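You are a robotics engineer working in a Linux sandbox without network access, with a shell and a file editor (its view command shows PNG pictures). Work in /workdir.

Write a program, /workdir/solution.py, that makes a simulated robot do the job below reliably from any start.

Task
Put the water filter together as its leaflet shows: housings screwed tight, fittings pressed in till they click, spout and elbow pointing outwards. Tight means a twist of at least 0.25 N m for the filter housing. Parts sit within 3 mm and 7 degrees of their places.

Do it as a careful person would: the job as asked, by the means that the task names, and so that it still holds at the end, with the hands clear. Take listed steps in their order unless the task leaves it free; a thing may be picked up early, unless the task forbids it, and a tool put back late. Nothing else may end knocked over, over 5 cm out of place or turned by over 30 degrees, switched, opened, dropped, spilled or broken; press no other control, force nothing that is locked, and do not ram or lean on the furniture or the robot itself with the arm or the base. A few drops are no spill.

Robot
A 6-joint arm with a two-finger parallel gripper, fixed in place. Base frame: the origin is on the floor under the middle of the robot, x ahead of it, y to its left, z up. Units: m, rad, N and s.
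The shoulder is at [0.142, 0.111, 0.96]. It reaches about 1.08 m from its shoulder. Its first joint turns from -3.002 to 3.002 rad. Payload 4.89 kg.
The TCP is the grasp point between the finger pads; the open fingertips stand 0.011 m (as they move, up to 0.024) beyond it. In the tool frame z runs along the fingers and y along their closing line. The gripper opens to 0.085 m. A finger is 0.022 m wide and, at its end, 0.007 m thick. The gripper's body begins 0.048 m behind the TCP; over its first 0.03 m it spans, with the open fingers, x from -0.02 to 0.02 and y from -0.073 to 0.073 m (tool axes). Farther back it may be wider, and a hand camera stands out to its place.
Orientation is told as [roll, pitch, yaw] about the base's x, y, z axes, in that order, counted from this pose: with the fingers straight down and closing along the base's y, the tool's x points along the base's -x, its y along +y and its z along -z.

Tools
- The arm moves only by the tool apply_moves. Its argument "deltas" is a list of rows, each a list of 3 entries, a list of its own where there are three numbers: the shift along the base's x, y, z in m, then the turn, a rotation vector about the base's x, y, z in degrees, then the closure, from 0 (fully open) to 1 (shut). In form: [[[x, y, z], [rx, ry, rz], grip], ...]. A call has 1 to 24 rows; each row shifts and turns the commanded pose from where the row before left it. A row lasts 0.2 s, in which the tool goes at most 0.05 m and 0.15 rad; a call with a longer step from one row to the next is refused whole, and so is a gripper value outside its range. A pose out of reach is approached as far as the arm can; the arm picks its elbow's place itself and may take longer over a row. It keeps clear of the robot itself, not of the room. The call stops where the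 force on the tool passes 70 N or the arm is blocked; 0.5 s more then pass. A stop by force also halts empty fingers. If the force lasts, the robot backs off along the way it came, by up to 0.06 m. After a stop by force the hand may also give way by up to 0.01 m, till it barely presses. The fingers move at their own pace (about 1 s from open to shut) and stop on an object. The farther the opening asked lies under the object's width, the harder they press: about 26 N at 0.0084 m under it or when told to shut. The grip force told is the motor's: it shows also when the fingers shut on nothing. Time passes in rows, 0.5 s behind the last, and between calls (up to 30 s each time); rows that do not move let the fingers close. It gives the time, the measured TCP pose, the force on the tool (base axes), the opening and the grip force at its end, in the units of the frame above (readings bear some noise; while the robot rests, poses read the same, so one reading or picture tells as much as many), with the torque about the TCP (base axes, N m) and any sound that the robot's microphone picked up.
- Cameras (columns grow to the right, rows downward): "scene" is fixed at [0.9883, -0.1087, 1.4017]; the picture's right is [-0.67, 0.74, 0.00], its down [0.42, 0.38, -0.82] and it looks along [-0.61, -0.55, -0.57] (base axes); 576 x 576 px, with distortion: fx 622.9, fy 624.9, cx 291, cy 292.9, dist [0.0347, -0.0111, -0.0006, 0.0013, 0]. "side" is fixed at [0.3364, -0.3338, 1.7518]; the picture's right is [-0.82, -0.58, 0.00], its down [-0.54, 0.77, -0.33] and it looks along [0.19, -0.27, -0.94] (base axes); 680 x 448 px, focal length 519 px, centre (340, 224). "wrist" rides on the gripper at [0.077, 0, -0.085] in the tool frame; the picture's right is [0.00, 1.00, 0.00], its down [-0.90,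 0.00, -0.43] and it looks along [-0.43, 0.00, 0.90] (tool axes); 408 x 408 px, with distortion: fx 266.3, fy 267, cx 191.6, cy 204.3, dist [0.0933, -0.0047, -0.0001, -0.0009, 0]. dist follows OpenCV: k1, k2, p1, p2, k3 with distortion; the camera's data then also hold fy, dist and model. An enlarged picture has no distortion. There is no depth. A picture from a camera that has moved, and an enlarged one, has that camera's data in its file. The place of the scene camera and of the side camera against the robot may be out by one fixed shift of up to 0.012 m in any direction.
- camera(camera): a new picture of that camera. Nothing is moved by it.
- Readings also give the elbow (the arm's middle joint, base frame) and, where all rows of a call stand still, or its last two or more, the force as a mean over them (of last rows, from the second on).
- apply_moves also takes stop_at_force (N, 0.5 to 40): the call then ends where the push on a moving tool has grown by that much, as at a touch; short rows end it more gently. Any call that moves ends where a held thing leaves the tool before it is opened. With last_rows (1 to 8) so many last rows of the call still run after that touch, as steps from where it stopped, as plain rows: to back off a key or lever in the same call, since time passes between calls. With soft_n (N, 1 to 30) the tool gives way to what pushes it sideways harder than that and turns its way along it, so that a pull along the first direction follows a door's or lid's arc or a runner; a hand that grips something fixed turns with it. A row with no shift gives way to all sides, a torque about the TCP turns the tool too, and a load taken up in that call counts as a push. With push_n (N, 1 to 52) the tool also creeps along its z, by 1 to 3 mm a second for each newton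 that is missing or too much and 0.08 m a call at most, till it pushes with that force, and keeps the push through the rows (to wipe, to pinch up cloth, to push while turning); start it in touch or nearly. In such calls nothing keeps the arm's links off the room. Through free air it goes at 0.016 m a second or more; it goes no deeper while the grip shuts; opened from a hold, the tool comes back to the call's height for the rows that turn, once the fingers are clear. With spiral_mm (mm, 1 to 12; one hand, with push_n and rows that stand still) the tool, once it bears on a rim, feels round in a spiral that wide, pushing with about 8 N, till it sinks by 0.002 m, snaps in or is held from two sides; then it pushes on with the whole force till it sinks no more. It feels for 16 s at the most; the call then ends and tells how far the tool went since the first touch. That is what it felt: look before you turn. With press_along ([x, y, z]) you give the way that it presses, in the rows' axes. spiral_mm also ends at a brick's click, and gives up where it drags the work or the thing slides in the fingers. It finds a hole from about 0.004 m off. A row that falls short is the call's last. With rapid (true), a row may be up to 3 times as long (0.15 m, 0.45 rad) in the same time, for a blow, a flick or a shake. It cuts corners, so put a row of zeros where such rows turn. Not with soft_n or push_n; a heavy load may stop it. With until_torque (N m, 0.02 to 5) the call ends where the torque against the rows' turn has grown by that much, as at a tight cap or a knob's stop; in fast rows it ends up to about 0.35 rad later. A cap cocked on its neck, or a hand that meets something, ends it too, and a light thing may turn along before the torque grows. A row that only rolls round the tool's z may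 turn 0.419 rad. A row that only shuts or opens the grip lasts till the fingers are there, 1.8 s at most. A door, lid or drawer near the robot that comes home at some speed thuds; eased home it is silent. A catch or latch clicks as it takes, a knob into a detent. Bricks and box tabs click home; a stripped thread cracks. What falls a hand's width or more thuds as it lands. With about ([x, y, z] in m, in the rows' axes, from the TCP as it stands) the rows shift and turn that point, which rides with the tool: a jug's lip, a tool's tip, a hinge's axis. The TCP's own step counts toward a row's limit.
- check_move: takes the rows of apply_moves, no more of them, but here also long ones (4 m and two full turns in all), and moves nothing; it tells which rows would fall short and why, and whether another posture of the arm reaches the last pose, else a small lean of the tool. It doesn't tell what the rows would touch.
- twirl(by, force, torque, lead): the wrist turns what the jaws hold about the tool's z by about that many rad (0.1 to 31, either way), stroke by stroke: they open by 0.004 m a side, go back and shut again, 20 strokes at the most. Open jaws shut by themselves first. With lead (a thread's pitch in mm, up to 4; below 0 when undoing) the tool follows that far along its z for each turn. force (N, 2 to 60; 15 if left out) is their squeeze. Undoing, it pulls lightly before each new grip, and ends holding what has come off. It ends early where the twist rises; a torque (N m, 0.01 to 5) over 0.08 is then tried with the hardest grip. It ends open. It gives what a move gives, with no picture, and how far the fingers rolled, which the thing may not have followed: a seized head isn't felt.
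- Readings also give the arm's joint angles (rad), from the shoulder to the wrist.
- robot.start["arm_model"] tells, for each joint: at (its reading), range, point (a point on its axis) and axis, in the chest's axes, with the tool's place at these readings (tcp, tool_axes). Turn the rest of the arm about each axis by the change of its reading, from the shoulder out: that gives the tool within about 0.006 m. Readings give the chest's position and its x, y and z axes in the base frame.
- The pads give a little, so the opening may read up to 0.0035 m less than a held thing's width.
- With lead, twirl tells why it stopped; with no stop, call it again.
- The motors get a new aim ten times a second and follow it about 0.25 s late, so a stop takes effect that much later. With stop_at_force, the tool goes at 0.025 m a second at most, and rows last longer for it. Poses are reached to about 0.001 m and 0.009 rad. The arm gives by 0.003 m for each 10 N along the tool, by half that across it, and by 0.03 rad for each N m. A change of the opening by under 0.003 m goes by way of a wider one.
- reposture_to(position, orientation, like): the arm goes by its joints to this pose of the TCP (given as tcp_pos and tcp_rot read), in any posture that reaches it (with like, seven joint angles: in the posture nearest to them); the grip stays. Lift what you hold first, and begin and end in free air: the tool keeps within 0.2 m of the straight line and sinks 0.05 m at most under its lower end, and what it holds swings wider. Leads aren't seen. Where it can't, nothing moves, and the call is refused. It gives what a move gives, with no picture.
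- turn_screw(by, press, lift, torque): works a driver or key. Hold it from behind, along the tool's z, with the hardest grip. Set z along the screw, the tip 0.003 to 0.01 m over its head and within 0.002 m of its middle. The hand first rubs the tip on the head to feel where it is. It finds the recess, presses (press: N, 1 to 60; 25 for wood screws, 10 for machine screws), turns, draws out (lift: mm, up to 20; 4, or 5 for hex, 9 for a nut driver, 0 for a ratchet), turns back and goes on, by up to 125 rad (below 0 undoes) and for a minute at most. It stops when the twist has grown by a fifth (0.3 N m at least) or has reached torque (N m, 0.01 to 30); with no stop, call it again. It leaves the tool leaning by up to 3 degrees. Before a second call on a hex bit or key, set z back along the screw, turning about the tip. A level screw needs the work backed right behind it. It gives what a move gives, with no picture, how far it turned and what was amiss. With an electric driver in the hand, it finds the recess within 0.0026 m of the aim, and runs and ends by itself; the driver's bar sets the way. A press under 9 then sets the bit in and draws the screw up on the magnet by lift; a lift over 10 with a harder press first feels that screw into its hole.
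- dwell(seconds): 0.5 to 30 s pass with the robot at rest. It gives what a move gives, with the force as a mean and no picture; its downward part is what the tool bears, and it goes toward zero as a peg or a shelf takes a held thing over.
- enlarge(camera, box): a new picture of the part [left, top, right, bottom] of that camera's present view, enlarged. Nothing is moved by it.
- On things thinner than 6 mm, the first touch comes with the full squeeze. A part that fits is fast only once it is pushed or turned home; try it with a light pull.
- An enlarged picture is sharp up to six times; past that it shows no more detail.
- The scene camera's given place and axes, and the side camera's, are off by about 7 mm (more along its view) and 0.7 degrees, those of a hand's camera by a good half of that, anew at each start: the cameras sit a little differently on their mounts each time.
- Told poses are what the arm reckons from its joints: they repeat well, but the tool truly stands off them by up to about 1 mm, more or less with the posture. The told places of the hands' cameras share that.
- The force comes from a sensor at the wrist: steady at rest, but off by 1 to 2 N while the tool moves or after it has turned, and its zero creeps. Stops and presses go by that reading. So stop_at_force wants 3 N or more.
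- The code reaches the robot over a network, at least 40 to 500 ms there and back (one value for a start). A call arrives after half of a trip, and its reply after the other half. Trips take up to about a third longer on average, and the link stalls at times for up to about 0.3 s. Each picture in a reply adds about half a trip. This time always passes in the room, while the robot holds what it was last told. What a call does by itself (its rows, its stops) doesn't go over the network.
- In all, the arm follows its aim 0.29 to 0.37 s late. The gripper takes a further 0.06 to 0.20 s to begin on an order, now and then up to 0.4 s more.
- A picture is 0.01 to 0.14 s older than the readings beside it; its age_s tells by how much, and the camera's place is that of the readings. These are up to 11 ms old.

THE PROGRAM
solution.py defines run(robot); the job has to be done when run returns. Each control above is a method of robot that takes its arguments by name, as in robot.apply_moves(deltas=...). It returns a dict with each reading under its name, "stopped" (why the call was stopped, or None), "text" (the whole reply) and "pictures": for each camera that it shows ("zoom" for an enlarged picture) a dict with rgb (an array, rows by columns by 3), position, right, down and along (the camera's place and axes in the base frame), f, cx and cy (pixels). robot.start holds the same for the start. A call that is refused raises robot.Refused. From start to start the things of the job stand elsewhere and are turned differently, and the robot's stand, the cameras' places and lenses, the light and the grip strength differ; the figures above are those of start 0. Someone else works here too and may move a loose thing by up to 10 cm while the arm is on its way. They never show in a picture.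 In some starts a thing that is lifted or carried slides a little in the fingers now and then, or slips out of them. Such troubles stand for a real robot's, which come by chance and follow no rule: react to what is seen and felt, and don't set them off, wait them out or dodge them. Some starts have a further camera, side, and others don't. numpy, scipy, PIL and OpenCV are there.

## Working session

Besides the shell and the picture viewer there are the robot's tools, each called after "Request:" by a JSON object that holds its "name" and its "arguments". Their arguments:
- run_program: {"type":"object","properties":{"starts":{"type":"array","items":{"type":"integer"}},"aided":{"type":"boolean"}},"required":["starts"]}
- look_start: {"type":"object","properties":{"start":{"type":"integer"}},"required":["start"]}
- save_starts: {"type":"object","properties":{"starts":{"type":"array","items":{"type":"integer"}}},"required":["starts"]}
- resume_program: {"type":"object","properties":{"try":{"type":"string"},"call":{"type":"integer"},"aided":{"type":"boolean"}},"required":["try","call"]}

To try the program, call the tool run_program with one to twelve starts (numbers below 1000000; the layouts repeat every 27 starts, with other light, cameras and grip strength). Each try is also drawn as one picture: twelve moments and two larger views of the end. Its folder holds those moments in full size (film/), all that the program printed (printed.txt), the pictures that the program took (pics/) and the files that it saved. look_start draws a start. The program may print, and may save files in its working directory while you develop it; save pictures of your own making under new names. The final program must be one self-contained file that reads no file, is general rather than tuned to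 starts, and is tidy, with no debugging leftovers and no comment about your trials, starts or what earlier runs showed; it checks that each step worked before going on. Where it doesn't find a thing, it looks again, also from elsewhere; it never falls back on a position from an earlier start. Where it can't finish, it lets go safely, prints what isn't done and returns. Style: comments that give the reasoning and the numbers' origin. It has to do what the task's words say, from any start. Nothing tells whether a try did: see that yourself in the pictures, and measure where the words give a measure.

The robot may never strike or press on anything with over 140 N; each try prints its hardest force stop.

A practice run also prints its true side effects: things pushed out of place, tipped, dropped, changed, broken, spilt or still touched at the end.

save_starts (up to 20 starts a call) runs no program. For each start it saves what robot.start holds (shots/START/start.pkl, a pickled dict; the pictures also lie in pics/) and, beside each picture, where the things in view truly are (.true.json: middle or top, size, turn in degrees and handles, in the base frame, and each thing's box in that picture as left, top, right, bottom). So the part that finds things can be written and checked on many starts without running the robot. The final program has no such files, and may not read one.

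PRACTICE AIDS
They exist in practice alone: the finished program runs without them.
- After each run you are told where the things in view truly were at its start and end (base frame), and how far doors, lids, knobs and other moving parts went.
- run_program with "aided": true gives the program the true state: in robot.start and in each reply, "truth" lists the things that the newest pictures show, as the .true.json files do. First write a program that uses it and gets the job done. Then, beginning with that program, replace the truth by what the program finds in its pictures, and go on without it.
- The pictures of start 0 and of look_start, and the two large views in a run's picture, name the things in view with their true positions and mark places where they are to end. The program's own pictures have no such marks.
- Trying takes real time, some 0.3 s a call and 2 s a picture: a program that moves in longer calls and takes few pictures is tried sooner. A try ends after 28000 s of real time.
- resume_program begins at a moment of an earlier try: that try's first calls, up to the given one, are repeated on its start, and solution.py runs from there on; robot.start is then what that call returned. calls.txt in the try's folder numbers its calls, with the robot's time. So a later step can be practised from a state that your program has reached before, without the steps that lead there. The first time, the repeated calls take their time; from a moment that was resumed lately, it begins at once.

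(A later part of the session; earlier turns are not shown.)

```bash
        """Go straight towards a pose until the push grows by `force`; True if it did."""
        return bool(self.follow(self.line(self.pose, pose), stop_at_force=force))

    def set_opening(self, opening):
        """Set the opening that the fingers go to with the next rows."""
        self.closure = float(np.clip(1 - opening / FULL_OPEN, 0, 1))

    def fingers(self, opening):
        self.set_opening(opening)
        self.follow([self.pose])

    def body(self, pose, angles, load):
        """Balls of the hand with its load, and of the arm."""
        return moved_balls(pose, load), self.linkage.balls(angles)

    def raised(self, pose, z):
        """The pose at the height z, drawn in towards the robot if the reach needs it."""
        inwards = unit((self.linkage.shoulder - pose[:3, 3]) * (1, 1, 0))
        for pull in np.arange(0, 0.2, 0.01):
            high = shifted(pose, (z - pose[2, 3]) * UP + pull * inwards)
            angles = self.linkage.joints(high)
            if angles is not None and angles[2] > 0.17:
                return high, angles
        return None, None

    def route(self, goal, obstacles, load):
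        """Rows that go up, across and down to the goal, no higher than it takes to
        keep 15 mm from everything (or as much as the two ends leave)."""
        def gap(pose, angles):
            hand, arm = self.body(pose, angles, load)
            return min(obstacles.gap(hand), obstacles.gap(arm), over_table(hand))

        start = self.pose
        for z in np.arange(min(start[2, 3], goal[2, 3]), 1.25, 20 * MM):
            (rise, first), (drop, last) = (self.raised(end, max(z, end[2, 3])) for end in (start, goal))
            if rise is None or drop is None:
                continue
            across, angles = self.swing(first, last)
            halves = (np.vstack([[first], angles[:-1]]) + angles) / 2
            short = norm(goal[:2, 3] - start[:2, 3]) < 15 * MM and norm(turn_between(start, goal)) < 0.15
            need = min(15 * MM, 0.8 * gap(rise, first), 0.8 * gap(drop, last)) if short else 15 * MM
            if all(gap(self.linkage.pose(entry), entry) >= need
                   for entry in itertools.chain([first], angles, halves)):
                # A row of rest at each corner keeps the lagging arm from cutting it.
                up = self.line(start, rise) + [rise] if rise[2, 3] - start[2, 3] > 2 * MM else []
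                down = [drop] + self.line(drop, goal) if drop[2, 3] - goal[2, 3] > 2 * MM else []
                rows = up + across + down
                return [pose for a, b in zip([start] + rows, rows[:-1] + [goal])
                        for pose in self.line(a, b, 0.0495)] if not up else rows
        raise Trouble('found no free way for the arm')

    def picture(self, target=None, zoom=1.0):
        """A hand picture, enlarged about a target if one is given."""
        lens = self.robot.start['pictures']['wrist']
        size = lens['rgb'].shape[0]
        half, middle = int(size / zoom / 2), np.array([size, size]) / 2
        if target is not None:
            local = place(inv(self.pose @ CAMERA), target)
            middle = np.array([lens['cx'], lens['cy']]) + lens['f'] * local[:2] / local[2]
        x, y = (int(value) for value in np.clip(middle, half, size - half))
        reply = self.robot.enlarge(camera='wrist', box=[x - half, y - half, x + half, y + half])
        view = View(reply['pictures']['zoom'], self.mount, self.gains)
        self.pose = view.told @ inv(CAMERA)
        view.hand = [(solid, self.pose) for solid in hand_solids(self.opening)]
        return view
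E
python3 - <<'E'
import re
s=open('/workdir/dev/p3_arm.py').read()
s=s.replace("""CAMERA = np.array([[0, -0.903, -0.4296, 0.077], [1, 0, 0, 0],
                   [0, -0.4296, 0.903, -0.0844], [0, 0, 0, 1]])""","""CAMERA = frame((0.077, 0, -0.0844), pitch=-25.44 * DEG) @ frame(yaw=90 * DEG)""")
s=s.replace("""                rows = up + across + down
                return [pose for a, b in zip([start] + rows, rows[:-1] + [goal])
                        for pose in self.line(a, b, 0.0495)] if not up else rows
""","""                rows = (up + across + down)[:-1] + [goal]
                return [pose for a, b in zip([start] + rows, rows) for pose in self.line(a, b, 0.0495)]
""").replace("norm(turn) / 0.14, 0.5))","norm(turn) / 0.148, 0.5))")
open('/workdir/dev/p3_arm.py','w').write(s)
E
cat > dev/build.sh <<'E'
cd /workdir/dev; cat p1_parts.py p2_vision.py p3_arm.py p4_*.py p5_*.py > main.py 2>/dev/null; true
E
sh dev/build.sh; cd dev; python3 - <<'E'
from main import *
import pickle,time
np.set_printoptions(suppress=True,precision=4,linewidth=200)
print(CAMERA)
for s in range(17):
    st=pickle.load(open(f'/workdir/shots/{s}/start.pkl','rb')); a=Arm(type('R',(),{'start':st})); L=a.linkage
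    q=L.joints(a.pose)
    if s<2: print(L.__dict__,q-np.delete(st['joint angles'],2),abs(L.pose(q)-a.pose).max())
    t=time.time(); r=[]
    for c in('scene','side'):
        v=View(st['pictures'][c]); b=find_base(v); r.append(None if b is None else (b[:2,3].round(3),round(heading(b[:3,0])/DEG),round(float(match(v,BASE,refine([v],BASE,b,FREE))[0]),2)))
    print(s,r,round(time.time()-t,2))
E
```

```text
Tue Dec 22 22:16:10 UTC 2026
[[ 0.     -0.903  -0.4296  0.077 ]
 [ 1.      0.      0.      0.    ]
 [ 0.     -0.4296  0.903  -0.0844]
 [ 0.      0.      0.      1.    ]]
{'shoulder': array([0.06  , 0.    , 0.9602]), 'upper': np.float64(0.4250316401871858), 'fore': np.float64(0.391964193713187), 'offset': np.float64(0.13400754000000004), 'neck': np.float64(0.09997811999999992), 'hand': np.float64(0.24215206999999997), 'limits': array([[-2.8871,  2.8871],
       [-1.5781,  1.8748],
       [ 0.2   ,  2.7823],
       [-1.0719,  4.6848],
       [ 0.35  ,  2.7916],
       [-2.9743,  2.9743]])} [-0.0003  0.0004  0.0009  0.0003 -0.0002 -0.0003] 1.1102230246251565e-16
0 [(array([ 0.466, -0.662]), 1, 0.51), (array([ 0.459, -0.657]), 1, 0.62)] 0.23
{'shoulder': array([ 0.06  , -0.0001,  0.96  ]), 'upper': np.float64(0.42496303600218355), 'fore': np.float64(0.39208295991778735), 'offset': np.float64(0.13399995999999997), 'neck': np.float64(0.10005221999999997), 'hand': np.float64(0.24199155), 'limits': array([[-2.8871,  2.8871],
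       [-1.5781,  1.8748],
       [ 0.2   ,  2.7823],
       [-1.0719,  4.6848],
       [ 0.35  ,  2.7916],
       [-2.9743,  2.9743]])} [ 0.0002 -0.0001  0.0005  0.0004 -0.0002  0.0002] 2.220446049250313e-16
1 [(array([0.562, 0.495]), -89, 0.57), (array([0.548, 0.51 ]), -88, 0.57)] 0.31
2 [(array([ 0.474, -0.649]), -180, 0.49), (array([ 0.445, -0.647]), 180, 0.52)] 0.22
3 [(array([ 0.443, -0.573]), 2, 0.6), (array([ 0.44 , -0.571]), 1, 0.63)] 0.21
4 [(array([0.554, 0.513]), -89, 0.51), (array([0.544, 0.501]), -90, 0.56)] 0.2
5 [(array([0.559, 0.438]), 88, 0.58), (array([0.56 , 0.438]), 88, 0.61)] 0.23
6 [(array([ 0.482, -0.606]), -179, 0.52), (array([ 0.489, -0.596]), -179, 0.54)] 0.21
7 [(array([ 0.364, -0.584]), 176, 0.56), (array([ 0.366, -0.587]), 177, 0.63)] 0.22
8 [(array([0.54 , 0.491]), 91, 0.56), (array([0.553, 0.476]), 91, 0.59)] 0.21
9 [(array([ 0.483, -0.338]), -135, 0.57), (array([ 0.495, -0.328]), -135, 0.64)] 0.23
10 [(array([ 0.443, -0.665]), -177, 0.59), (array([ 0.458, -0.635]), -177, 0.55)] 0.22
11 [(array([ 0.504, -0.618]), -176, 0.54), (array([ 0.488, -0.617]), -175, 0.59)] 0.21
12 [(array([0.534, 0.458]), -90, 0.51), (array([0.549, 0.45 ]), -90, 0.65)] 0.21
13 [(array([0.559, 0.493]), -93, 0.54), (array([0.561, 0.494]), -92, 0.59)] 0.22
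14 [(array([ 0.41 , -0.693]), -74, 0.62), (array([ 0.418, -0.722]), -74, 0.72)] 0.2
15 [(array([0.64 , 0.442]), -86, 0.48), (array([0.642, 0.429]), -86, 0.63)] 0.21
16 [(array([0.547, 0.504]), -89, 0.52), (array([0.548, 0.504]), -90, 0.62)] 0.21
```

```bash
cd /workdir && ls -la . dev runs && cat dev/build.sh && cat dev/p1_parts.py
```

```text
.:
total 3232
drwxr-xr-x  7 agent agent    4096 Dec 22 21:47 .
drwxr-xr-x 22 root  root     4096 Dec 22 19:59 ..
drwxr-xr-x  3 agent agent    4096 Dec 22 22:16 dev
-rw-r--r--  1 agent agent  442246 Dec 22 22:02 m.png
-rw-r--r--  1 agent agent 2827372 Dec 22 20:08 m2.png
drwxr-xr-x  2 agent agent    4096 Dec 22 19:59 pics
drwxr-xr-x  8 agent agent    4096 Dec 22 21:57 runs
drwxr-xr-x 19 agent agent    4096 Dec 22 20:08 shots
-rw-r--r--  1 agent agent    2605 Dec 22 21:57 solution.py
drwxr-xr-x  3 agent agent    4096 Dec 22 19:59 start0

dev:
total 160
drwxr-xr-x 3 agent agent  4096 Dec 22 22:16 .
drwxr-xr-x 7 agent agent  4096 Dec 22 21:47 ..
drwxr-xr-x 2 agent agent  4096 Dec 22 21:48 __pycache__
-rw-r--r-- 1 agent agent   100 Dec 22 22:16 build.sh
-rw-r--r-- 1 agent agent   200 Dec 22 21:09 cal0.npy
-rw-r--r-- 1 agent agent  5297 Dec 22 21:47 lib0.py
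-rw-r--r-- 1 agent agent  1128 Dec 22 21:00 m1.py
-rw-r--r-- 1 agent agent  1575 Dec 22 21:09 m2.py
-rw-r--r-- 1 agent agent  2483 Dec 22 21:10 m3.py
-rw-r--r-- 1 agent agent   439 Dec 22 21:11 m4.py
-rw-r--r-- 1 agent agent  1867 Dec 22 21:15 m5.py
-rw-r--r-- 1 agent agent 50625 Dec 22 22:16 main.py
-rw-r--r-- 1 agent agent  2395 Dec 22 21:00 meas.py
-rw-r--r-- 1 agent agent 11763 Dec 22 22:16 p1_parts.py
-rw-r--r-- 1 agent agent 22156 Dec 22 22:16 p2_vision.py
-rw-r--r-- 1 agent agent 16706 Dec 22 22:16 p3_arm.py

runs:
total 32
drwxr-xr-x 8 agent agent 4096 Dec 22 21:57 .
drwxr-xr-x 7 agent agent 4096 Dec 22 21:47 ..
drwxr-xr-x 4 agent agent 4096 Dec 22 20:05 002_start0
drwxr-xr-x 4 agent agent 4096 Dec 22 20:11 004_start0
drwxr-xr-x 4 agent agent 4096 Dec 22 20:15 005_start0
drwxr-xr-x 4 agent agent 4096 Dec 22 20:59 006_start0
drwxr-xr-x 4 agent agent 4096 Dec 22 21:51 007_start0
drwxr-xr-x 4 agent agent 4096 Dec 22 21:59 008_start0
cd /workdir/dev; cat p1_parts.py p2_vision.py p3_arm.py p4_*.py p5_*.py > main.py 2>/dev/null; true
"""Assemble the water filter in the order of its leaflet.

The hand camera finds every part by fitting the part's outline to edges in the
pictures, after calibrating itself on the filter base. Each part is then taken
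with a grasp that is checked for reach and clearance, looked at in the fingers,
and set into its seat by feel. Parts that lie on their side or are in the way
are first stood up somewhere else; a part that gets lost is searched for again.

Poses are 4 x 4 matrices in metres. The parts' shapes are given in millimetres,
as measured from calibrated close-ups; a part's origin is the middle of its foot
and its z axis points up when it is mounted.
"""
import itertools
import math
from functools import cached_property, lru_cache

import cv2
import numpy as np
from numpy.linalg import inv, norm
from scipy.spatial import ConvexHull
from scipy.spatial.transform import Rotation

MM = 1e-3
DEG = math.pi / 180
UP = np.array([0.0, 0.0, 1.0])
TABLE = 0.74  # height of the bench top


# --------------------------------------------------------------------------
# Geometry
# --------------------------------------------------------------------------

def frame(position=(0, 0, 0), yaw=0.0, pitch=0.0):
    """The pose at a position, pitched about y and then turned about z."""
    cy, sy, cp, sp = math.cos(yaw), math.sin(yaw), math.cos(pitch), math.sin(pitch)
    return np.array([[cy * cp, -sy, cy * sp, position[0]],
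                     [sy * cp, cy, sy * sp, position[1]],
                     [-sp, 0, cp, position[2]],
                     [0, 0, 0, 1.0]])


def twist(shift=(0, 0, 0), turn=(0, 0, 0), about=(0, 0, 0)):
    """The motion that turns by a rotation vector about a point, then shifts."""
    motion = np.eye(4)
    motion[:3, :3] = Rotation.from_rotvec(turn).as_matrix()
    motion[:3, 3] = np.add(shift, about) - motion[:3, :3] @ about
    return motion


def shifted(pose, shift):
    moved = pose.copy()
    moved[:3, 3] += shift
    return moved


def place(pose, points):
    return np.asarray(points) @ pose[:3, :3].T + pose[:3, 3]


def turn_between(first, second):
    return Rotation.from_matrix(second[:3, :3] @ first[:3, :3].T).as_rotvec()


def heading(vector):
    return math.atan2(vector[1], vector[0])


def tilt(pose):
    return math.acos(np.clip(pose[2, 2], -1, 1))


def wrap(angle):
    return (angle + math.pi) % (2 * math.pi) - math.pi


def unit(vectors):
    return vectors / np.maximum(norm(vectors, axis=-1, keepdims=True), 1e-12)


def circle(radius, z, x=0.0, y=0.0, count=32):
    """Points on a level circle that is given in millimetres."""
    angle = np.arange(count) * 2 * math.pi / count
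    return MM * np.column_stack([x + radius * np.cos(angle), y + radius * np.sin(angle),
                                 np.full(count, float(z))])


def lattice(xs, ys, zs):
    return MM * np.array(list(itertools.product(xs, ys, zs)), float)


# --------------------------------------------------------------------------
# Shapes
# --------------------------------------------------------------------------

class Solid:
    """A convex piece of a thing. `skin` holds points that show its paint."""

    def __init__(self, points, paint=None, skin=(), axis=None, bore=0.0):
        self.points, self.paint, self.axis, self.bore = points, paint, axis, bore
        self.skin = np.reshape(skin, (-1, 3))
        self.planes = np.unique(ConvexHull(points).equations.round(6), axis=0)
        self.centre = points.mean(axis=0)
        self.radius = norm(points - self.centre, axis=1).max()


def lathe(profile, paint, at=np.eye(4), ends=(0.7, 0.7), bore=0.0):
    """A turned solid from (radius, z) pairs. Its end faces show the paint at
    the fractions `ends` of their radius, or not at all where that is 0."""
    skin = [circle((r0 + r1) / 2, z0 + (z1 - z0) * part, count=8)
            for (r0, z0), (r1, z1) in zip(profile, profile[1:]) if z1 - z0 > 4
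            for part in (0.3, 0.7)]
    skin += [circle(r * part, z, count=8)
             for (r, z), part in zip((profile[0], profile[-1]), ends) if part]
    points = np.vstack([circle(r, z) for r, z in profile])
    return Solid(place(at, points), paint, place(at, np.reshape(skin, (-1, 3))),
                 at[:3, 2], bore * MM)


def pipe(corners, radius, paint):
    """A bent tube through (x, z) corners, as a chain of straight pieces."""
    pieces = []
    for (x0, z0), (x1, z1) in zip(corners, corners[1:]):
        at = frame((x0 * MM, 0, z0 * MM), pitch=math.atan2(x1 - x0, z1 - z0))
        length = math.hypot(x1 - x0, z1 - z0)
        pieces.append(lathe([(radius, 0), (radius, length)], paint, at, (0, 0)))
    return pieces


class Grip:
    """A stretch low..high of a part's axis that the pads can squeeze.

    The fingers stay above `floor`, where the part's seat ends. `azimuths` limits
    the closing direction (0: along the part's y) and `middle` is the x of the
    grip's middle, for a part that is not round there."""

    def __init__(self, width, low, high, floor, azimuths=None, middle=0.0):
        self.width, self.low, self.high = width * MM, low * MM, high * MM
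        self.floor, self.middle, self.azimuths = floor * MM, middle * MM, azimuths


class Kind:
    """What one sort of thing looks like, how it can rest and how it is held.

    `marks` are loops that show as edges besides the outline, `dabs` are further
    (paint, points) pairs, and `rests` are (pitch, roll) angles in degrees."""

    def __init__(self, name, solids, marks=(), dabs=(), grips=(), rests=((0, 0),),
                 is_round=True, stem=None):
        self.name, self.solids, self.marks, self.grips = name, solids, marks, grips
        self.is_round, self.stem = is_round, stem
        self.dabs = [(s.paint, s.skin) for s in solids if s.paint and len(s.skin)] + list(dabs)
        self.points = np.vstack([s.points for s in solids])
        self.centre = (self.points.min(axis=0) + self.points.max(axis=0)) / 2
        self.radius = norm(self.points - self.centre, axis=1).max()
        self.height = self.points[:, 2].max()
        self.rests = [self.resting(*angles) for angles in rests]

    def resting(self, pitch, roll):
        """The pose so turned, touching z = 0, with its middle over the origin."""
        pose = frame(pitch=pitch * DEG) @ twist(turn=(roll * DEG, 0, 0))
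        middle = place(pose, self.centre)
        return shifted(pose, (-middle[0], -middle[1], -place(pose, self.points)[:, 2].min()))


class Thing:
    """One part and where it is believed to be; `pose` is None while it is lost."""

    def __init__(self, kind, pose=None):
        self.kind, self.pose = kind, pose
        self.mounted = False

    @property
    def centre(self):
        return place(self.pose, self.kind.centre)


PLATE_TOP, NECK_TOP, SPIGOT_TOP, PORT_TOP, RACK_TOP = 28.0, 47.8, 62.0, 43.2, 22.0
NECKS = {'yellow': (-88, 27), 'black': (0, 27), 'green': (88, 27)}
PORTS = {'blue': (-110, -40), 'black': (-55, -40), 'red': (0, -40),
         'orange': (55, -40), 'steel': (110, -40)}
RACK_HOLES = {'wide': (-156, -104, -52), 'narrow': (0, 52, 104, 156)}
STEM = 14.0  # all fittings plug in with the same stem
BUNG_STEM = 8.0
ON_SIDE, ON_HEAD = (90, 0), (180, 0)


def at_mm(x, y, z=0.0, yaw=0.0):
    return frame((x * MM, y * MM, z * MM), yaw)


def stem(paint):
    return lathe([(3.7, 0), (4.6, 1), (4.6, STEM)], paint, ends=(0, 0))


def make_base():
    solids = [Solid(lattice((-135, 135), (-68, 68), (0, PLATE_TOP - 0.5)), 'white',
                    lattice((-125, -44, 44, 125), (0, 55), (PLATE_TOP,)))]
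    marks, dabs = [], []
    for paint, (x, y) in NECKS.items():
        solids.append(lathe([(23.2, PLATE_TOP), (23.2, 46), (21.5, NECK_TOP - 0.3)],
                            None, at_mm(x, y)))
        solids.append(lathe([(6, NECK_TOP), (6, 60), (4, SPIGOT_TOP)], None, at_mm(x, y)))
        marks.append(circle(18.25, NECK_TOP - 0.3, x, y))
        dabs.append((paint, circle(13, NECK_TOP, x, y, 8)))
    for paint, (x, y) in PORTS.items():
        solids.append(lathe([(10.25, PLATE_TOP), (10.25, PORT_TOP)], paint, at_mm(x, y), (0, 0.8)))
    return Kind('filter base', solids, marks, dabs)


def make_rack():
    bar = Solid(lattice((-177, 177), (-22, 22), (0, RACK_TOP)), 'wood',
                lattice(range(-130, 131, 52), (-12, 12), (RACK_TOP,)))
    marks = [circle(6.75 if size == 'wide' else 5.2, RACK_TOP, x)
             for size, holes in RACK_HOLES.items() for x in holes]
    return Kind('rack', [bar], marks)


def make_cartridge(name, paint):
    body = lathe([(18, 0), (19, 1), (19, 95), (18, 96)], paint)
    bands = [circle(19, z) for z in (9.5, 86.5)]
    return Kind(name, [body], bands, grips=[Grip(38, 68, 94, 1)], rests=[(0, 0), ON_SIDE])


BASE, RACK = make_base(), make_rack()
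CARTRIDGES = {'yellow': make_cartridge('sediment cartridge', 'yellow'),
              'black': make_cartridge('carbon cartridge', 'black'),
              'green': make_cartridge('mineral cartridge', 'green')}
SEAL = Kind('seal', [lathe([(27.2, 0), (27.2, 5.6), (26.6, 6.2)], 'red', ends=(0.94, 0.94),
                           bore=23.6)],
            [circle(23.8, 6.2)], grips=[Grip(54.4, 0.5, 6, 1)])
BUNG = Kind('bung', [lathe([(5.3, 0), (6.2, 1), (6.2, BUNG_STEM)], 'sky'),
                     lathe([(11, BUNG_STEM), (11, 17), (10, 18)], 'sky', ends=(0.8, 0.7))],
            grips=[Grip(21.8, 8.5, 17.5, 9)], rests=[(0, 0), (62, 0), ON_HEAD], stem='wide')
HOUSING = Kind('housing', [lathe([(28, 0), (28, 12)], None),
                           lathe([(27.5, 12), (27.5, 120)], 'glass', ends=(0, 0)),
                           lathe([(28.2, 120), (28.2, 132), (25.5, 135)], 'white', ends=(0, 0.7))],
               [circle(28, 12), circle(28.2, 120)], grips=[Grip(56.3, 114, 133, 1)],
               rests=[(0, 0), ON_SIDE])
METER = Kind('pressure meter',
             [stem(None), lathe([(8, STEM), (8, 19)], None),
              lathe([(9, 19), (16.5, 22.5), (16.5, 37.2), (15.3, 38.5)], 'black', ends=(0, 0))],
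             [circle(14.7, 38.5)], [('white', circle(8, 38.6, count=8))],
             [Grip(33, 23, 37, 15)], [(0, 0), ON_SIDE, ON_HEAD], stem='narrow')
STOPPER = Kind('flush stopper',
               [stem('red'), lathe([(8, STEM), (9.3, 15.5), (9.3, 30.5), (8, 32)], 'red')],
               grips=[Grip(18.4, 15.5, 31, 15)], rests=[(0, 0), ON_SIDE, ON_HEAD], stem='narrow')
VALVE = Kind('valve',
             [stem('orange'), lathe([(12, STEM), (13.8, 16), (13.8, 31.7), (11.5, 34)], 'orange')],
             grips=[Grip(27, 16, 32, 15)], rests=[(0, 0), ON_SIDE, ON_HEAD], stem='narrow')
# The elbow's arm and the spout's bow point along their +x.
ARM_AXIS = frame((0, 0, 30 * MM), pitch=90 * DEG)
ELBOW = Kind('inlet elbow',
             [stem('blue'), lathe([(8.7, STEM), (9.5, 15), (9.5, 39), (7.5, 41)], 'blue'),
              lathe([(8, 5), (8, 23.5)], 'blue', ARM_AXIS, (0, 0)),
              lathe([(6.5, 23.5), (6.5, 26.5)], None, ARM_AXIS)],
             grips=[Grip(19, 17, 39, 15, (0, 180)), Grip(36, 24, 36, 15, (90, 270), 8.5)],
             rests=[(0, 0), (0, 90), (0, -90)], is_round=False, stem='narrow')
BOW = [(0, 45), (0, 148), (3, 162), (13, 173), (27, 177.5), (45, 177.5), (59, 173), (69, 162),
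       (72, 148), (72, 136)]
SPOUT = Kind('spout', [stem(None), lathe([(9.5, STEM), (9.5, 43), (7.5, 45)], 'steel', ends=(0, 0))]
             + pipe(BOW, 6, 'steel'),
             grips=[Grip(12, 128, 152, 15), Grip(12, 85, 115, 15), Grip(19, 20, 43, 15)],
             rests=[(0, 0), (0, 90), (0, -90)], is_round=False, stem='narrow')
BLOCK_TOP = 31.0
BLOCK = Kind('spout block', [Solid(lattice((-35, 35), (-32, 32), (0, BLOCK_TOP)), 'wood',
                                   lattice((-22, 0, 22), (-22, 22), (BLOCK_TOP,)))],
             is_round=False)
```

```bash
cd /workdir && cat dev/p2_vision.py
```

```text
# --------------------------------------------------------------------------
# Vision
# --------------------------------------------------------------------------

# Hue range in degrees and saturation range of each paint under white light.
PAINTS = {'red': (-18, 11, 0.45, 1), 'orange': (11, 36, 0.52, 1), 'yellow': (37, 66, 0.45, 1),
          'green': (85, 170, 0.25, 1), 'sky': (190, 217, 0.42, 1), 'blue': (214, 245, 0.45, 1),
          'wood': (20, 44, 0.24, 0.62), 'glass': (150, 240, 0.04, 0.55)}


def step(value, edge, width):
    """A soft comparison: 0 well under the edge, 1 well over it."""
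    return np.clip(0.5 + (value - edge) / width, 0, 1)


def sample(image, pixels):
    """Bilinear values at pixels of shape (n, m, 2); 0 outside the picture."""
    return cv2.remap(image, pixels.astype(np.float32), None, cv2.INTER_LINEAR)


class View:
    """An undistorted picture with its camera. `mount` corrects the told camera
    pose, `gains` undo the colour cast and `hand` lists solids that block the view."""

    def __init__(self, picture, mount=np.eye(4), gains=(1, 1, 1), hand=()):
        left, _, right = np.linalg.svd(np.column_stack(
            [picture['right'], picture['down'], picture['along']]))
        self.told = frame(picture['position'])
        self.told[:3, :3] = left @ right
        self.rgb, self.f = picture['rgb'], picture['f']
        self.middle = np.array([picture['cx'], picture['cy']])
        if 'dist' in picture:
            lens = np.array([[self.f, 0, picture['cx']], [0, picture['fy'], picture['cy']], [0, 0, 1]])
            plain = lens.copy()
            plain[1, 1] = self.f
            self.rgb = cv2.undistort(self.rgb, lens, np.asarray(picture['dist'], float), None, plain)
        self.size = np.array(self.rgb.shape[1::-1])
        self.hand = list(hand)
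        self.correct(mount, gains)

    def correct(self, mount, gains):
        self.pose = self.told @ mount
        self.eye, self.axes = self.pose[:3, 3], self.pose[:3, :3]
        self.gains, self.masks = np.asarray(gains, np.float32), {}

    def project(self, points):
        local = (points - self.eye) @ self.axes
        return self.middle + self.f * local[..., :2] / np.maximum(local[..., 2:], 1e-3)

    def inside(self, pixels, margin=4):
        return np.all((pixels > margin) & (pixels < self.size - 1 - margin), axis=-1)

    def on_level(self, pixels, z):
        """Where the rays of pixels meet the height z."""
        plane = (np.asarray(pixels) - self.middle) / self.f
        rays = np.concatenate([plane, np.ones(plane.shape[:-1] + (1,))], -1) @ self.axes.T
        return self.eye + rays * (z - self.eye[2]) / np.minimum(rays[..., 2:], -1e-3)

    def scale(self, point):
        """Pixels per metre at a point."""
        return self.f / max((point - self.eye) @ self.axes[:, 2], 1e-3)

    def paint(self, name):
        """How well each pixel agrees with a paint, from 0 to 1."""
        if 'hsv' not in self.masks:
            smooth = cv2.GaussianBlur(self.rgb.astype(np.float32), (0, 0), 0.9)
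            self.masks['hsv'] = cv2.cvtColor((smooth + 3) * self.gains, cv2.COLOR_RGB2HSV)
        if name not in self.masks:
            hue, saturation, value = cv2.split(self.masks['hsv'])
            level = value / np.median(value)  # the exposure differs from picture to picture
            if name == 'black':
                mask = step(-level, -0.75, 0.4) * step(-saturation, -0.45, 0.2)
            elif name == 'white':
                mask = step(level, 0.5, 0.3) * step(-saturation, -0.2, 0.12)
            elif name == 'steel':
                mask = step(-saturation, -0.35, 0.2)
            else:
                first, last, pale, deep = PAINTS[name]
                away = np.abs((hue - (first + last) / 2 + 180) % 360 - 180)
                mask = (step(-away, (first - last) / 2, 6) * step(saturation, pale, pale / 3)
                        * step(-saturation, -deep - 0.05, 0.1))
            self.masks[name] = mask.astype(np.float32)
        return self.masks[name]

    @cached_property
    def slopes(self):
        """Squared colour gradient as (cos, sin) of its doubled direction, so that
        an edge counts whichever side is brighter. Logarithms make an edge as
        strong in the hand's shadow as in the light."""
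        log = np.log(cv2.GaussianBlur(self.rgb.astype(np.float32), (0, 0), 0.7) + 15)
        colour = np.dstack([0.8 * log.mean(axis=2), log[..., 0] - log[..., 1],
                            log[..., 2] - log[..., 1]])
        gx, gy = cv2.Sobel(colour, -1, 1, 0) / 8, cv2.Sobel(colour, -1, 0, 1) / 8
        return np.dstack([(gx * gx - gy * gy).sum(axis=2), 2 * (gx * gy).sum(axis=2)])

    @cached_property
    def grain(self):
        """The gradient that an edge must exceed to stand out from the noise."""
        return max(0.025, 2.5 * math.sqrt(np.median(norm(self.slopes, axis=2))))

    @cached_property
    def lines(self):
        """Edge directions with all clear edges equally strong, spread a little."""
        even = self.slopes / (norm(self.slopes, axis=2, keepdims=True) + self.grain ** 2)
        return cv2.GaussianBlur(even.astype(np.float32), (0, 0), 1.0)

    def edges(self, pixels, normals, reach):
        """Offset along the normals to the likeliest edge, and its weight in 0..1."""
        offsets = np.arange(-reach - 1, reach + 1.1, 0.5)
        slopes = sample(self.slopes, pixels[:, None] + offsets[None, :, None] * normals[:, None])
        along = np.sqrt(np.maximum(0, np.einsum('ijk,ik->ij', slopes, doubled(normals))))
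        peak = along[:, 2:-2] * (along[:, 2:-2] >= np.maximum(along[:, 1:-3], along[:, 3:-1]))
        best = 2 + np.argmax(peak * np.exp(-(offsets[2:-2] / reach) ** 2), axis=1)
        rows = np.arange(len(pixels))
        before, top, after = along[rows, best - 2], along[rows, best], along[rows, best + 2]
        fine = np.clip(0.5 * (after - before) / np.maximum(2 * top - before - after, 1e-9), -0.5, 0.5)
        strength = peak[rows, best - 2] ** 2
        return offsets[best] + fine, strength / (strength + self.grain ** 2)


def doubled(normals):
    return np.column_stack([normals[:, 0] ** 2 - normals[:, 1] ** 2,
                            2 * normals[:, 0] * normals[:, 1]])


def posed(things):
    return [(solid, thing.pose) for thing in things if thing.pose is not None
            for solid in thing.kind.solids]


def hidden(eye, points, solids, beyond=0.0):
    """Which points lie behind one of the (solid, pose) pairs, seen from the eye.
    Solids are shrunk by 0.4 mm so that they do not hide their own surface. With
    `beyond`, a solid up to that far behind a point counts as well."""
    length = norm(points - eye, axis=1)
    rays = (points - eye) / length[:, None]
    covered = np.zeros(len(points), bool)
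    for solid, pose in solids:
        to_centre = place(pose, solid.centre) - eye
        near = to_centre @ to_centre - (rays @ to_centre) ** 2 < solid.radius ** 2
        near &= ~covered
        if solid.bore or not near.any():
            continue
        normals = solid.planes[:, :3] @ pose[:3, :3].T
        outside = normals @ (eye - pose[:3, 3]) + solid.planes[:, 3] + 0.4 * MM
        rate = rays[near] @ normals.T
        cross = -outside / np.where(np.abs(rate) < 1e-9, 1e-9, rate)
        enter = np.where(rate < 0, cross, 0).max(axis=1)
        leave = np.where(rate >= 0, cross, np.inf).min(axis=1)
        covered[near] = (enter < leave) & (enter < length[near] + beyond)
    return covered


def outline(view, kind, pose, others=()):
    """The visible points of a thing's outline and marks, with their normals in
    the picture, and the share of them that is neither covered nor out of frame."""
    loops = []
    for solid in kind.solids:
        points = place(pose, solid.points)
        loops.append(points[cv2.convexHull(view.project(points).astype(np.float32),
                                           returnPoints=False).ravel()])
    loops += [place(pose, mark) for mark in kind.marks]
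    spacing = max(2.0, view.scale(place(pose, kind.centre)) * min(kind.radius, 0.06) / 20)
    found, normals, is_mark = [], [], []
    for index, loop in enumerate(loops):
        loop = np.vstack([loop, loop[:1]])
        sides = np.diff(view.project(loop), axis=0)
        lengths = np.maximum(norm(sides, axis=1), 1e-9)
        ends = np.cumsum(lengths)
        spots = np.arange(spacing / 2, ends[-1], max(spacing, ends[-1] / 200))
        side = np.searchsorted(ends, spots)
        part = ((ends[side] - spots) / lengths[side])[:, None]
        found.append(loop[side] * part + loop[side + 1] * (1 - part))
        normals.append(sides[side, ::-1] * (1, -1) / lengths[side, None])
        is_mark.append(np.full(len(spots), index >= len(kind.solids)))
    points, normals, is_mark = np.vstack(found), np.vstack(normals), np.concatenate(is_mark)
    # Where two solids of a small part overlap, their paint leaves no edge.
    own = [(solid, pose) for solid in kind.solids]
    keep = ~hidden(view.eye, points, own)
    if kind is not BASE:
        rim = keep & ~is_mark
        keep[rim] = ~hidden(view.eye, points[rim], own, beyond=0.05)
    points, normals = points[keep], normals[keep]
    seen = view.inside(view.project(points))
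    seen[seen] = ~hidden(view.eye, points[seen], view.hand + list(others))
    return points[seen], normals[seen], seen.mean() if len(seen) else 0.0


def paint_match(view, kind, pose, others=()):
    """The mean agreement of the thing's visible skin with its paints."""
    solids = [(solid, pose) for solid in kind.solids] + view.hand + list(others)
    points = place(pose, np.vstack([skin for _, skin in kind.dabs]))
    pixels = view.project(points)
    seen = view.inside(pixels) & ~hidden(view.eye, points, solids)
    paints = np.concatenate([[paint] * len(skin) for paint, skin in kind.dabs])
    shares = [sample(view.paint(paint), pixels[seen & (paints == paint)][None]).mean()
              for paint in sorted(set(paints[seen]))]
    return np.mean(shares) if shares else 0.5


def match(view, kind, pose, others=()):
    """How well a thing at that pose explains a view (0..1), and how much of it shows."""
    points, normals, share = outline(view, kind, pose, others)
    if len(points) < 10:
        return 0.0, 0.0
    offset, weight = view.edges(view.project(points), normals, 2.5)
    slack = 1.0 + 0.3 * MM * view.scale(points.mean(axis=0))
    edges = np.mean(weight * np.exp(-(offset / slack) ** 2))
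    return edges * min(1.0, 0.15 + 1.2 * paint_match(view, kind, pose, others)), share


def support(views, kind, pose, others=()):
    """The match over several views, each weighted by how much it shows; 0 if
    all together show too little. Also returns that sum of shares."""
    scores, shares = np.array([match(view, kind, pose, others) for view in views]).T
    weights = shares ** 2
    return (scores @ weights / weights.sum() if shares.sum() > 0.15 else 0.0), shares.sum()


def edge_equations(view, kind, pose, others, reach):
    """For each outline point: where it is, how its offset in the picture grows
    with a shift in space, that offset to the nearest edge, and a weight."""
    points, normals, _ = outline(view, kind, pose, others)
    if len(points) < 10:
        return np.zeros((0, 3)), np.zeros((0, 3)), np.zeros(0), np.zeros(0)
    pixels = view.project(points)
    offset, weight = view.edges(pixels, normals, reach)
    depth = (points - view.eye) @ view.axes[:, 2]
    lean = -np.sum(normals * (pixels - view.middle), axis=1) / view.f
    gradient = np.column_stack([normals, lean]) @ view.axes.T * (view.f / depth)[:, None]
    # Neighbouring points err alike: a view counts as 40 points of 0.7 px at most.
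    return points, gradient, offset, weight * min(1.0, 40 / len(points)) / 0.7 ** 2


def solve(rows, offsets, weights, sigma, so_far, reach):
    """Robust least squares with a prior of the given sigma about the start."""
    prior = np.diag(1 / np.square(sigma))
    change = np.zeros(len(sigma))
    for limit in (reach, reach / 2, reach / 3, reach / 3):
        scaled = rows.T * (weights / (1 + ((offsets - rows @ change) / max(limit, 0.7)) ** 2) ** 2)
        change = np.linalg.solve(scaled @ rows + prior, scaled @ offsets - prior @ so_far)
    return change


# Freedom of a fit: standard deviations of shifts along and turns about x, y, z.
FIXED = 1e-6
ON_FLAT = (10 * MM, 10 * MM, FIXED, FIXED, FIXED, 20 * DEG)
NEAR_REST = (10 * MM, 10 * MM, 0.5 * MM, 2 * DEG, 2 * DEG, 20 * DEG)
FREE = (10 * MM, 10 * MM, 10 * MM, 20 * DEG, 20 * DEG, 20 * DEG)


def refine(views, kind, pose, sigma, others=(), reaches=(4, 3, 2), axes=np.eye(3), pivot=None):
    """Move a pose until its outline lies on the views' edges. `sigma` holds along
    `axes`, and turns are about the point `pivot` of the thing."""
    so_far = np.zeros(6)
    for reach in reaches:
        about = place(pose, kind.centre if pivot is None else pivot)
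        parts = [edge_equations(view, kind, pose, others, reach) for view in views]
        points, gradient, offsets, weights = (np.concatenate(part) for part in zip(*parts))
        rows = np.hstack([gradient @ axes, np.cross(points - about, gradient) @ axes])
        change = solve(rows, offsets, weights, sigma, so_far, reach)
        so_far += change
        pose = twist(axes @ change[:3], axes @ change[3:], about) @ pose
    return pose


def slide(view, kind, pose, span, others=(), level=True):
    """Try the outline at all shifts up to `span` in the picture. Returns the best
    score and the pose moved there, on its level or else square to the view."""
    points, normals, share = outline(view, kind, pose, others)
    if len(points) < 10 or share < 0.2:
        return 0.0, pose
    every = max(1, len(points) // 90)
    pixels, direction = view.project(points[::every]), doubled(normals[::every])
    centre = place(pose, kind.centre)
    far = int(min(60, span * view.scale(centre))) + 1
    lines = cv2.copyMakeBorder(view.lines, far, far, far, far, cv2.BORDER_CONSTANT)
    scores = sum(lines[y:y + 2 * far + 1, x:x + 2 * far + 1] @ way.astype(np.float32)
                 for (x, y), way in zip(pixels.round().astype(int), direction)) / len(pixels)
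    row, column = np.unravel_index(np.argmax(scores), scores.shape)
    shift = np.array([column - far, row - far])
    if level:
        move = view.on_level(view.project(centre) + shift, centre[2]) - centre
    else:
        move = view.axes[:, :2] @ shift / view.scale(centre)
    return scores[row, column], shifted(pose, move)


def calibrate(views, base):
    """Fit the hand camera's error on its mount together with the base's pose.
    Views at several turns of the wrist tell the two apart. The priors are the
    task's figures for the hand camera: about 4 mm and 0.4 degrees."""
    sigma = (4 * MM,) * 3 + (0.5 * DEG,) * 3 + (20 * MM, 20 * MM, 5 * DEG)
    mount, so_far = np.eye(4), np.zeros(9)
    for view in views:
        view.correct(mount, view.gains)
    # Each view first finds the base by itself, since they may disagree by 1 cm.
    starts = [refine([view], BASE, slide(view, BASE, base, 15 * MM)[1], FREE) for view in views]
    for number, reach in enumerate((8, 8, 3, 2, 2)):
        rows, offsets, weights = [], [], []
        for view, start in zip(views, starts):
            seen_at = view.pose @ inv(view.told) @ start if number < 2 else base
            points, gradient, offset, weight = edge_equations(view, BASE, seen_at, (), min(reach, 3))
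            wanted = place(base @ inv(seen_at), points)
            offsets.append(offset + np.sum(gradient * (points - wanted), axis=1))
            weights.append(weight)
            rows.append(np.hstack([-gradient @ view.axes,
                                   -np.cross(points - view.eye, gradient) @ view.axes,
                                   gradient[:, :2], np.cross(points - base[:3, 3], gradient)[:, 2:]]))
        change = solve(np.vstack(rows), np.concatenate(offsets), np.concatenate(weights),
                       sigma, so_far, reach)
        so_far += change
        mount = mount @ twist(change[:3], change[3:6])
        base = twist((*change[6:8], 0), (0, 0, change[8]), base[:3, 3]) @ base
        for view in views:
            view.correct(mount, view.gains)
    return mount, base


def white_gains(views, base):
    """Colour gains that make the base's plate grey, from its unclipped pixels."""
    spots = place(base, lattice(range(-125, 126, 10), (-12, -4, 56, 62), (PLATE_TOP,)))
    colours = np.vstack([sample(view.rgb, view.project(spots)[None])[0] for view in views]) * 1.0
    colours = colours[(colours.max(axis=1) < 245) & (colours.min(axis=1) > 60)]
    if len(colours) < 20:
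        return np.ones(3)
    return 1 / np.median(colours / colours.mean(axis=1, keepdims=True), axis=0)


def blobs(view, paint, z, least, most):
    """Middles, at the height z, of patches of a paint with an area in least..most."""
    _, _, stats, middles = cv2.connectedComponentsWithStats((view.paint(paint) > 0.5).astype(np.uint8))
    spots = view.on_level(middles[1:], z)
    return [spot for spot, area in zip(spots, stats[1:, cv2.CC_STAT_AREA])
            if area > 8 and least < area / view.scale(spot) ** 2 < most]


def find_base(view):
    """The base's pose from its yellow and green discs, or None. The discs cover
    about 9 cm2 each, less when seen aslant, and stand 176 mm apart."""
    level = TABLE + NECK_TOP * MM
    best, found = 0.3, None
    for yellow, green in itertools.product(blobs(view, 'yellow', level, 1.5e-4, 16e-4),
                                           blobs(view, 'green', level, 1.5e-4, 16e-4)):
        if abs(norm(green - yellow) - 176 * MM) < 18 * MM:
            pose = frame((yellow + green) / 2, heading(green - yellow)) @ at_mm(0, -27, -NECK_TOP)
            pose = refine([view], BASE, slide(view, BASE, pose, 8 * MM)[1], ON_FLAT)
            score = match(view, BASE, refine([view], BASE, pose, FREE))[0]
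            if score > best:
                best, found = score, pose
    return found


class Plan:
    """A patch of the bench seen from straight above, in square cells."""

    def __init__(self, pose, half_x, half_y, cell):
        self.cell = cell
        x, y = np.meshgrid(np.arange(-half_x, half_x, cell), np.arange(-half_y, half_y, cell))
        self.spots = place(pose, np.dstack([x, y, np.zeros_like(x)]))

    def pixels(self, view, height):
        """Where the cells at that height appear, and how much each counts: not at
        all behind the fingers, and less when seen aslant."""
        points = self.spots + height * UP
        pixels = view.project(points)
        free = np.ones(view.rgb.shape[:2], np.float32)
        for solid, pose in view.hand:
            hull = cv2.convexHull(view.project(place(pose, solid.points)).astype(np.int32))
            cv2.fillConvexPoly(free, hull, 0)
        return pixels, sample(free, pixels) * unit(view.eye - points)[..., 2].astype(np.float32) ** 4

    def paint(self, views, paint, height):
        total, weights = 0.0, 0.02
        for view in views:
            pixels, weight = self.pixels(view, height)
            total, weights = total + weight * sample(view.paint(paint), pixels), weights + weight
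        return total / weights

    def circles(self, views, radius, height):
        """How much of a level circle about each cell shows as edges."""
        total, weights = 0.0, 0.05
        reach = int(radius / self.cell) + 3
        x, y = np.meshgrid(*[np.arange(-reach, reach + 1)] * 2)
        ring = np.exp(-((np.hypot(x, y) - radius / self.cell) / 0.7) ** 2)
        angle = 2 * np.arctan2(y, x)
        for view in views:
            pixels, weight = self.pixels(view, height)
            flat = np.log(sample(view.rgb, pixels).astype(np.float32) + 15)
            gx, gy = cv2.Sobel(flat, -1, 1, 0) / 8, cv2.Sobel(flat, -1, 0, 1) / 8
            strength = (gx * gx + gy * gy).sum(axis=2) + 3 * view.grain ** 2
            for part, wave in (((gx * gx - gy * gy).sum(axis=2), np.cos(angle)),
                               (2 * (gx * gy).sum(axis=2), np.sin(angle))):
                total = total + cv2.filter2D(weight * part / strength, -1, ring * wave / ring.sum())
            weights = weights + cv2.filter2D(weight, -1, ring / ring.sum())
        return total / weights

    def peaks(self, scores, least, apart, count):
        """The spots of the highest local maxima."""
        scores = scores.astype(np.float32)
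        spots = []
        while len(spots) < count and scores.max() > least:
            row, column = np.unravel_index(np.argmax(scores), scores.shape)
            spots.append(self.spots[row, column])
            cv2.circle(scores, (int(column), int(row)), int(apart / self.cell), 0, -1)
        return spots


def find_rack(views, base):
    """The rack's pose, with +y towards the base, or None: the best place for a
    bar of wood that has something else along both of its sides."""
    plan = Plan(frame(base[:3, 3]), 0.45, 0.45, 4 * MM)
    wood = plan.paint(views, 'wood', RACK_TOP * MM).astype(np.float32)
    x, y = np.meshgrid(*[np.arange(-50, 51) * 4.0] * 2)
    tries = []
    for yaw in np.arange(0, 180, 3) * DEG:
        along = np.abs(x * math.cos(yaw) + y * math.sin(yaw))
        across = np.abs(y * math.cos(yaw) - x * math.sin(yaw))
        bar = (along < 177) & (across < 20)
        beside = (along < 197) & (across < 40) & ((along > 181) | (across > 26))
        scores = cv2.filter2D(wood, -1, bar / bar.sum() - beside / beside.sum())
        tries.append((scores.max(), yaw, plan.spots.reshape(-1, 3)[np.argmax(scores)]))
    best, found = 0.35, None
    for _, yaw, spot in sorted(tries, key=lambda entry: -entry[0])[:5]:
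        pose = frame(spot, yaw)
        if place(inv(pose), base[:3, 3])[1] < 0:
            pose = frame(spot, yaw + math.pi)
        view = max(views, key=lambda view: outline(view, RACK, pose)[2])
        pose = refine(views, RACK, slide(view, RACK, pose, 20 * MM)[1], ON_FLAT, reaches=(6, 4, 3, 2))
        score = support(views, RACK, pose)[0]
        if score > best:
            best, found = score, pose
    return found
```

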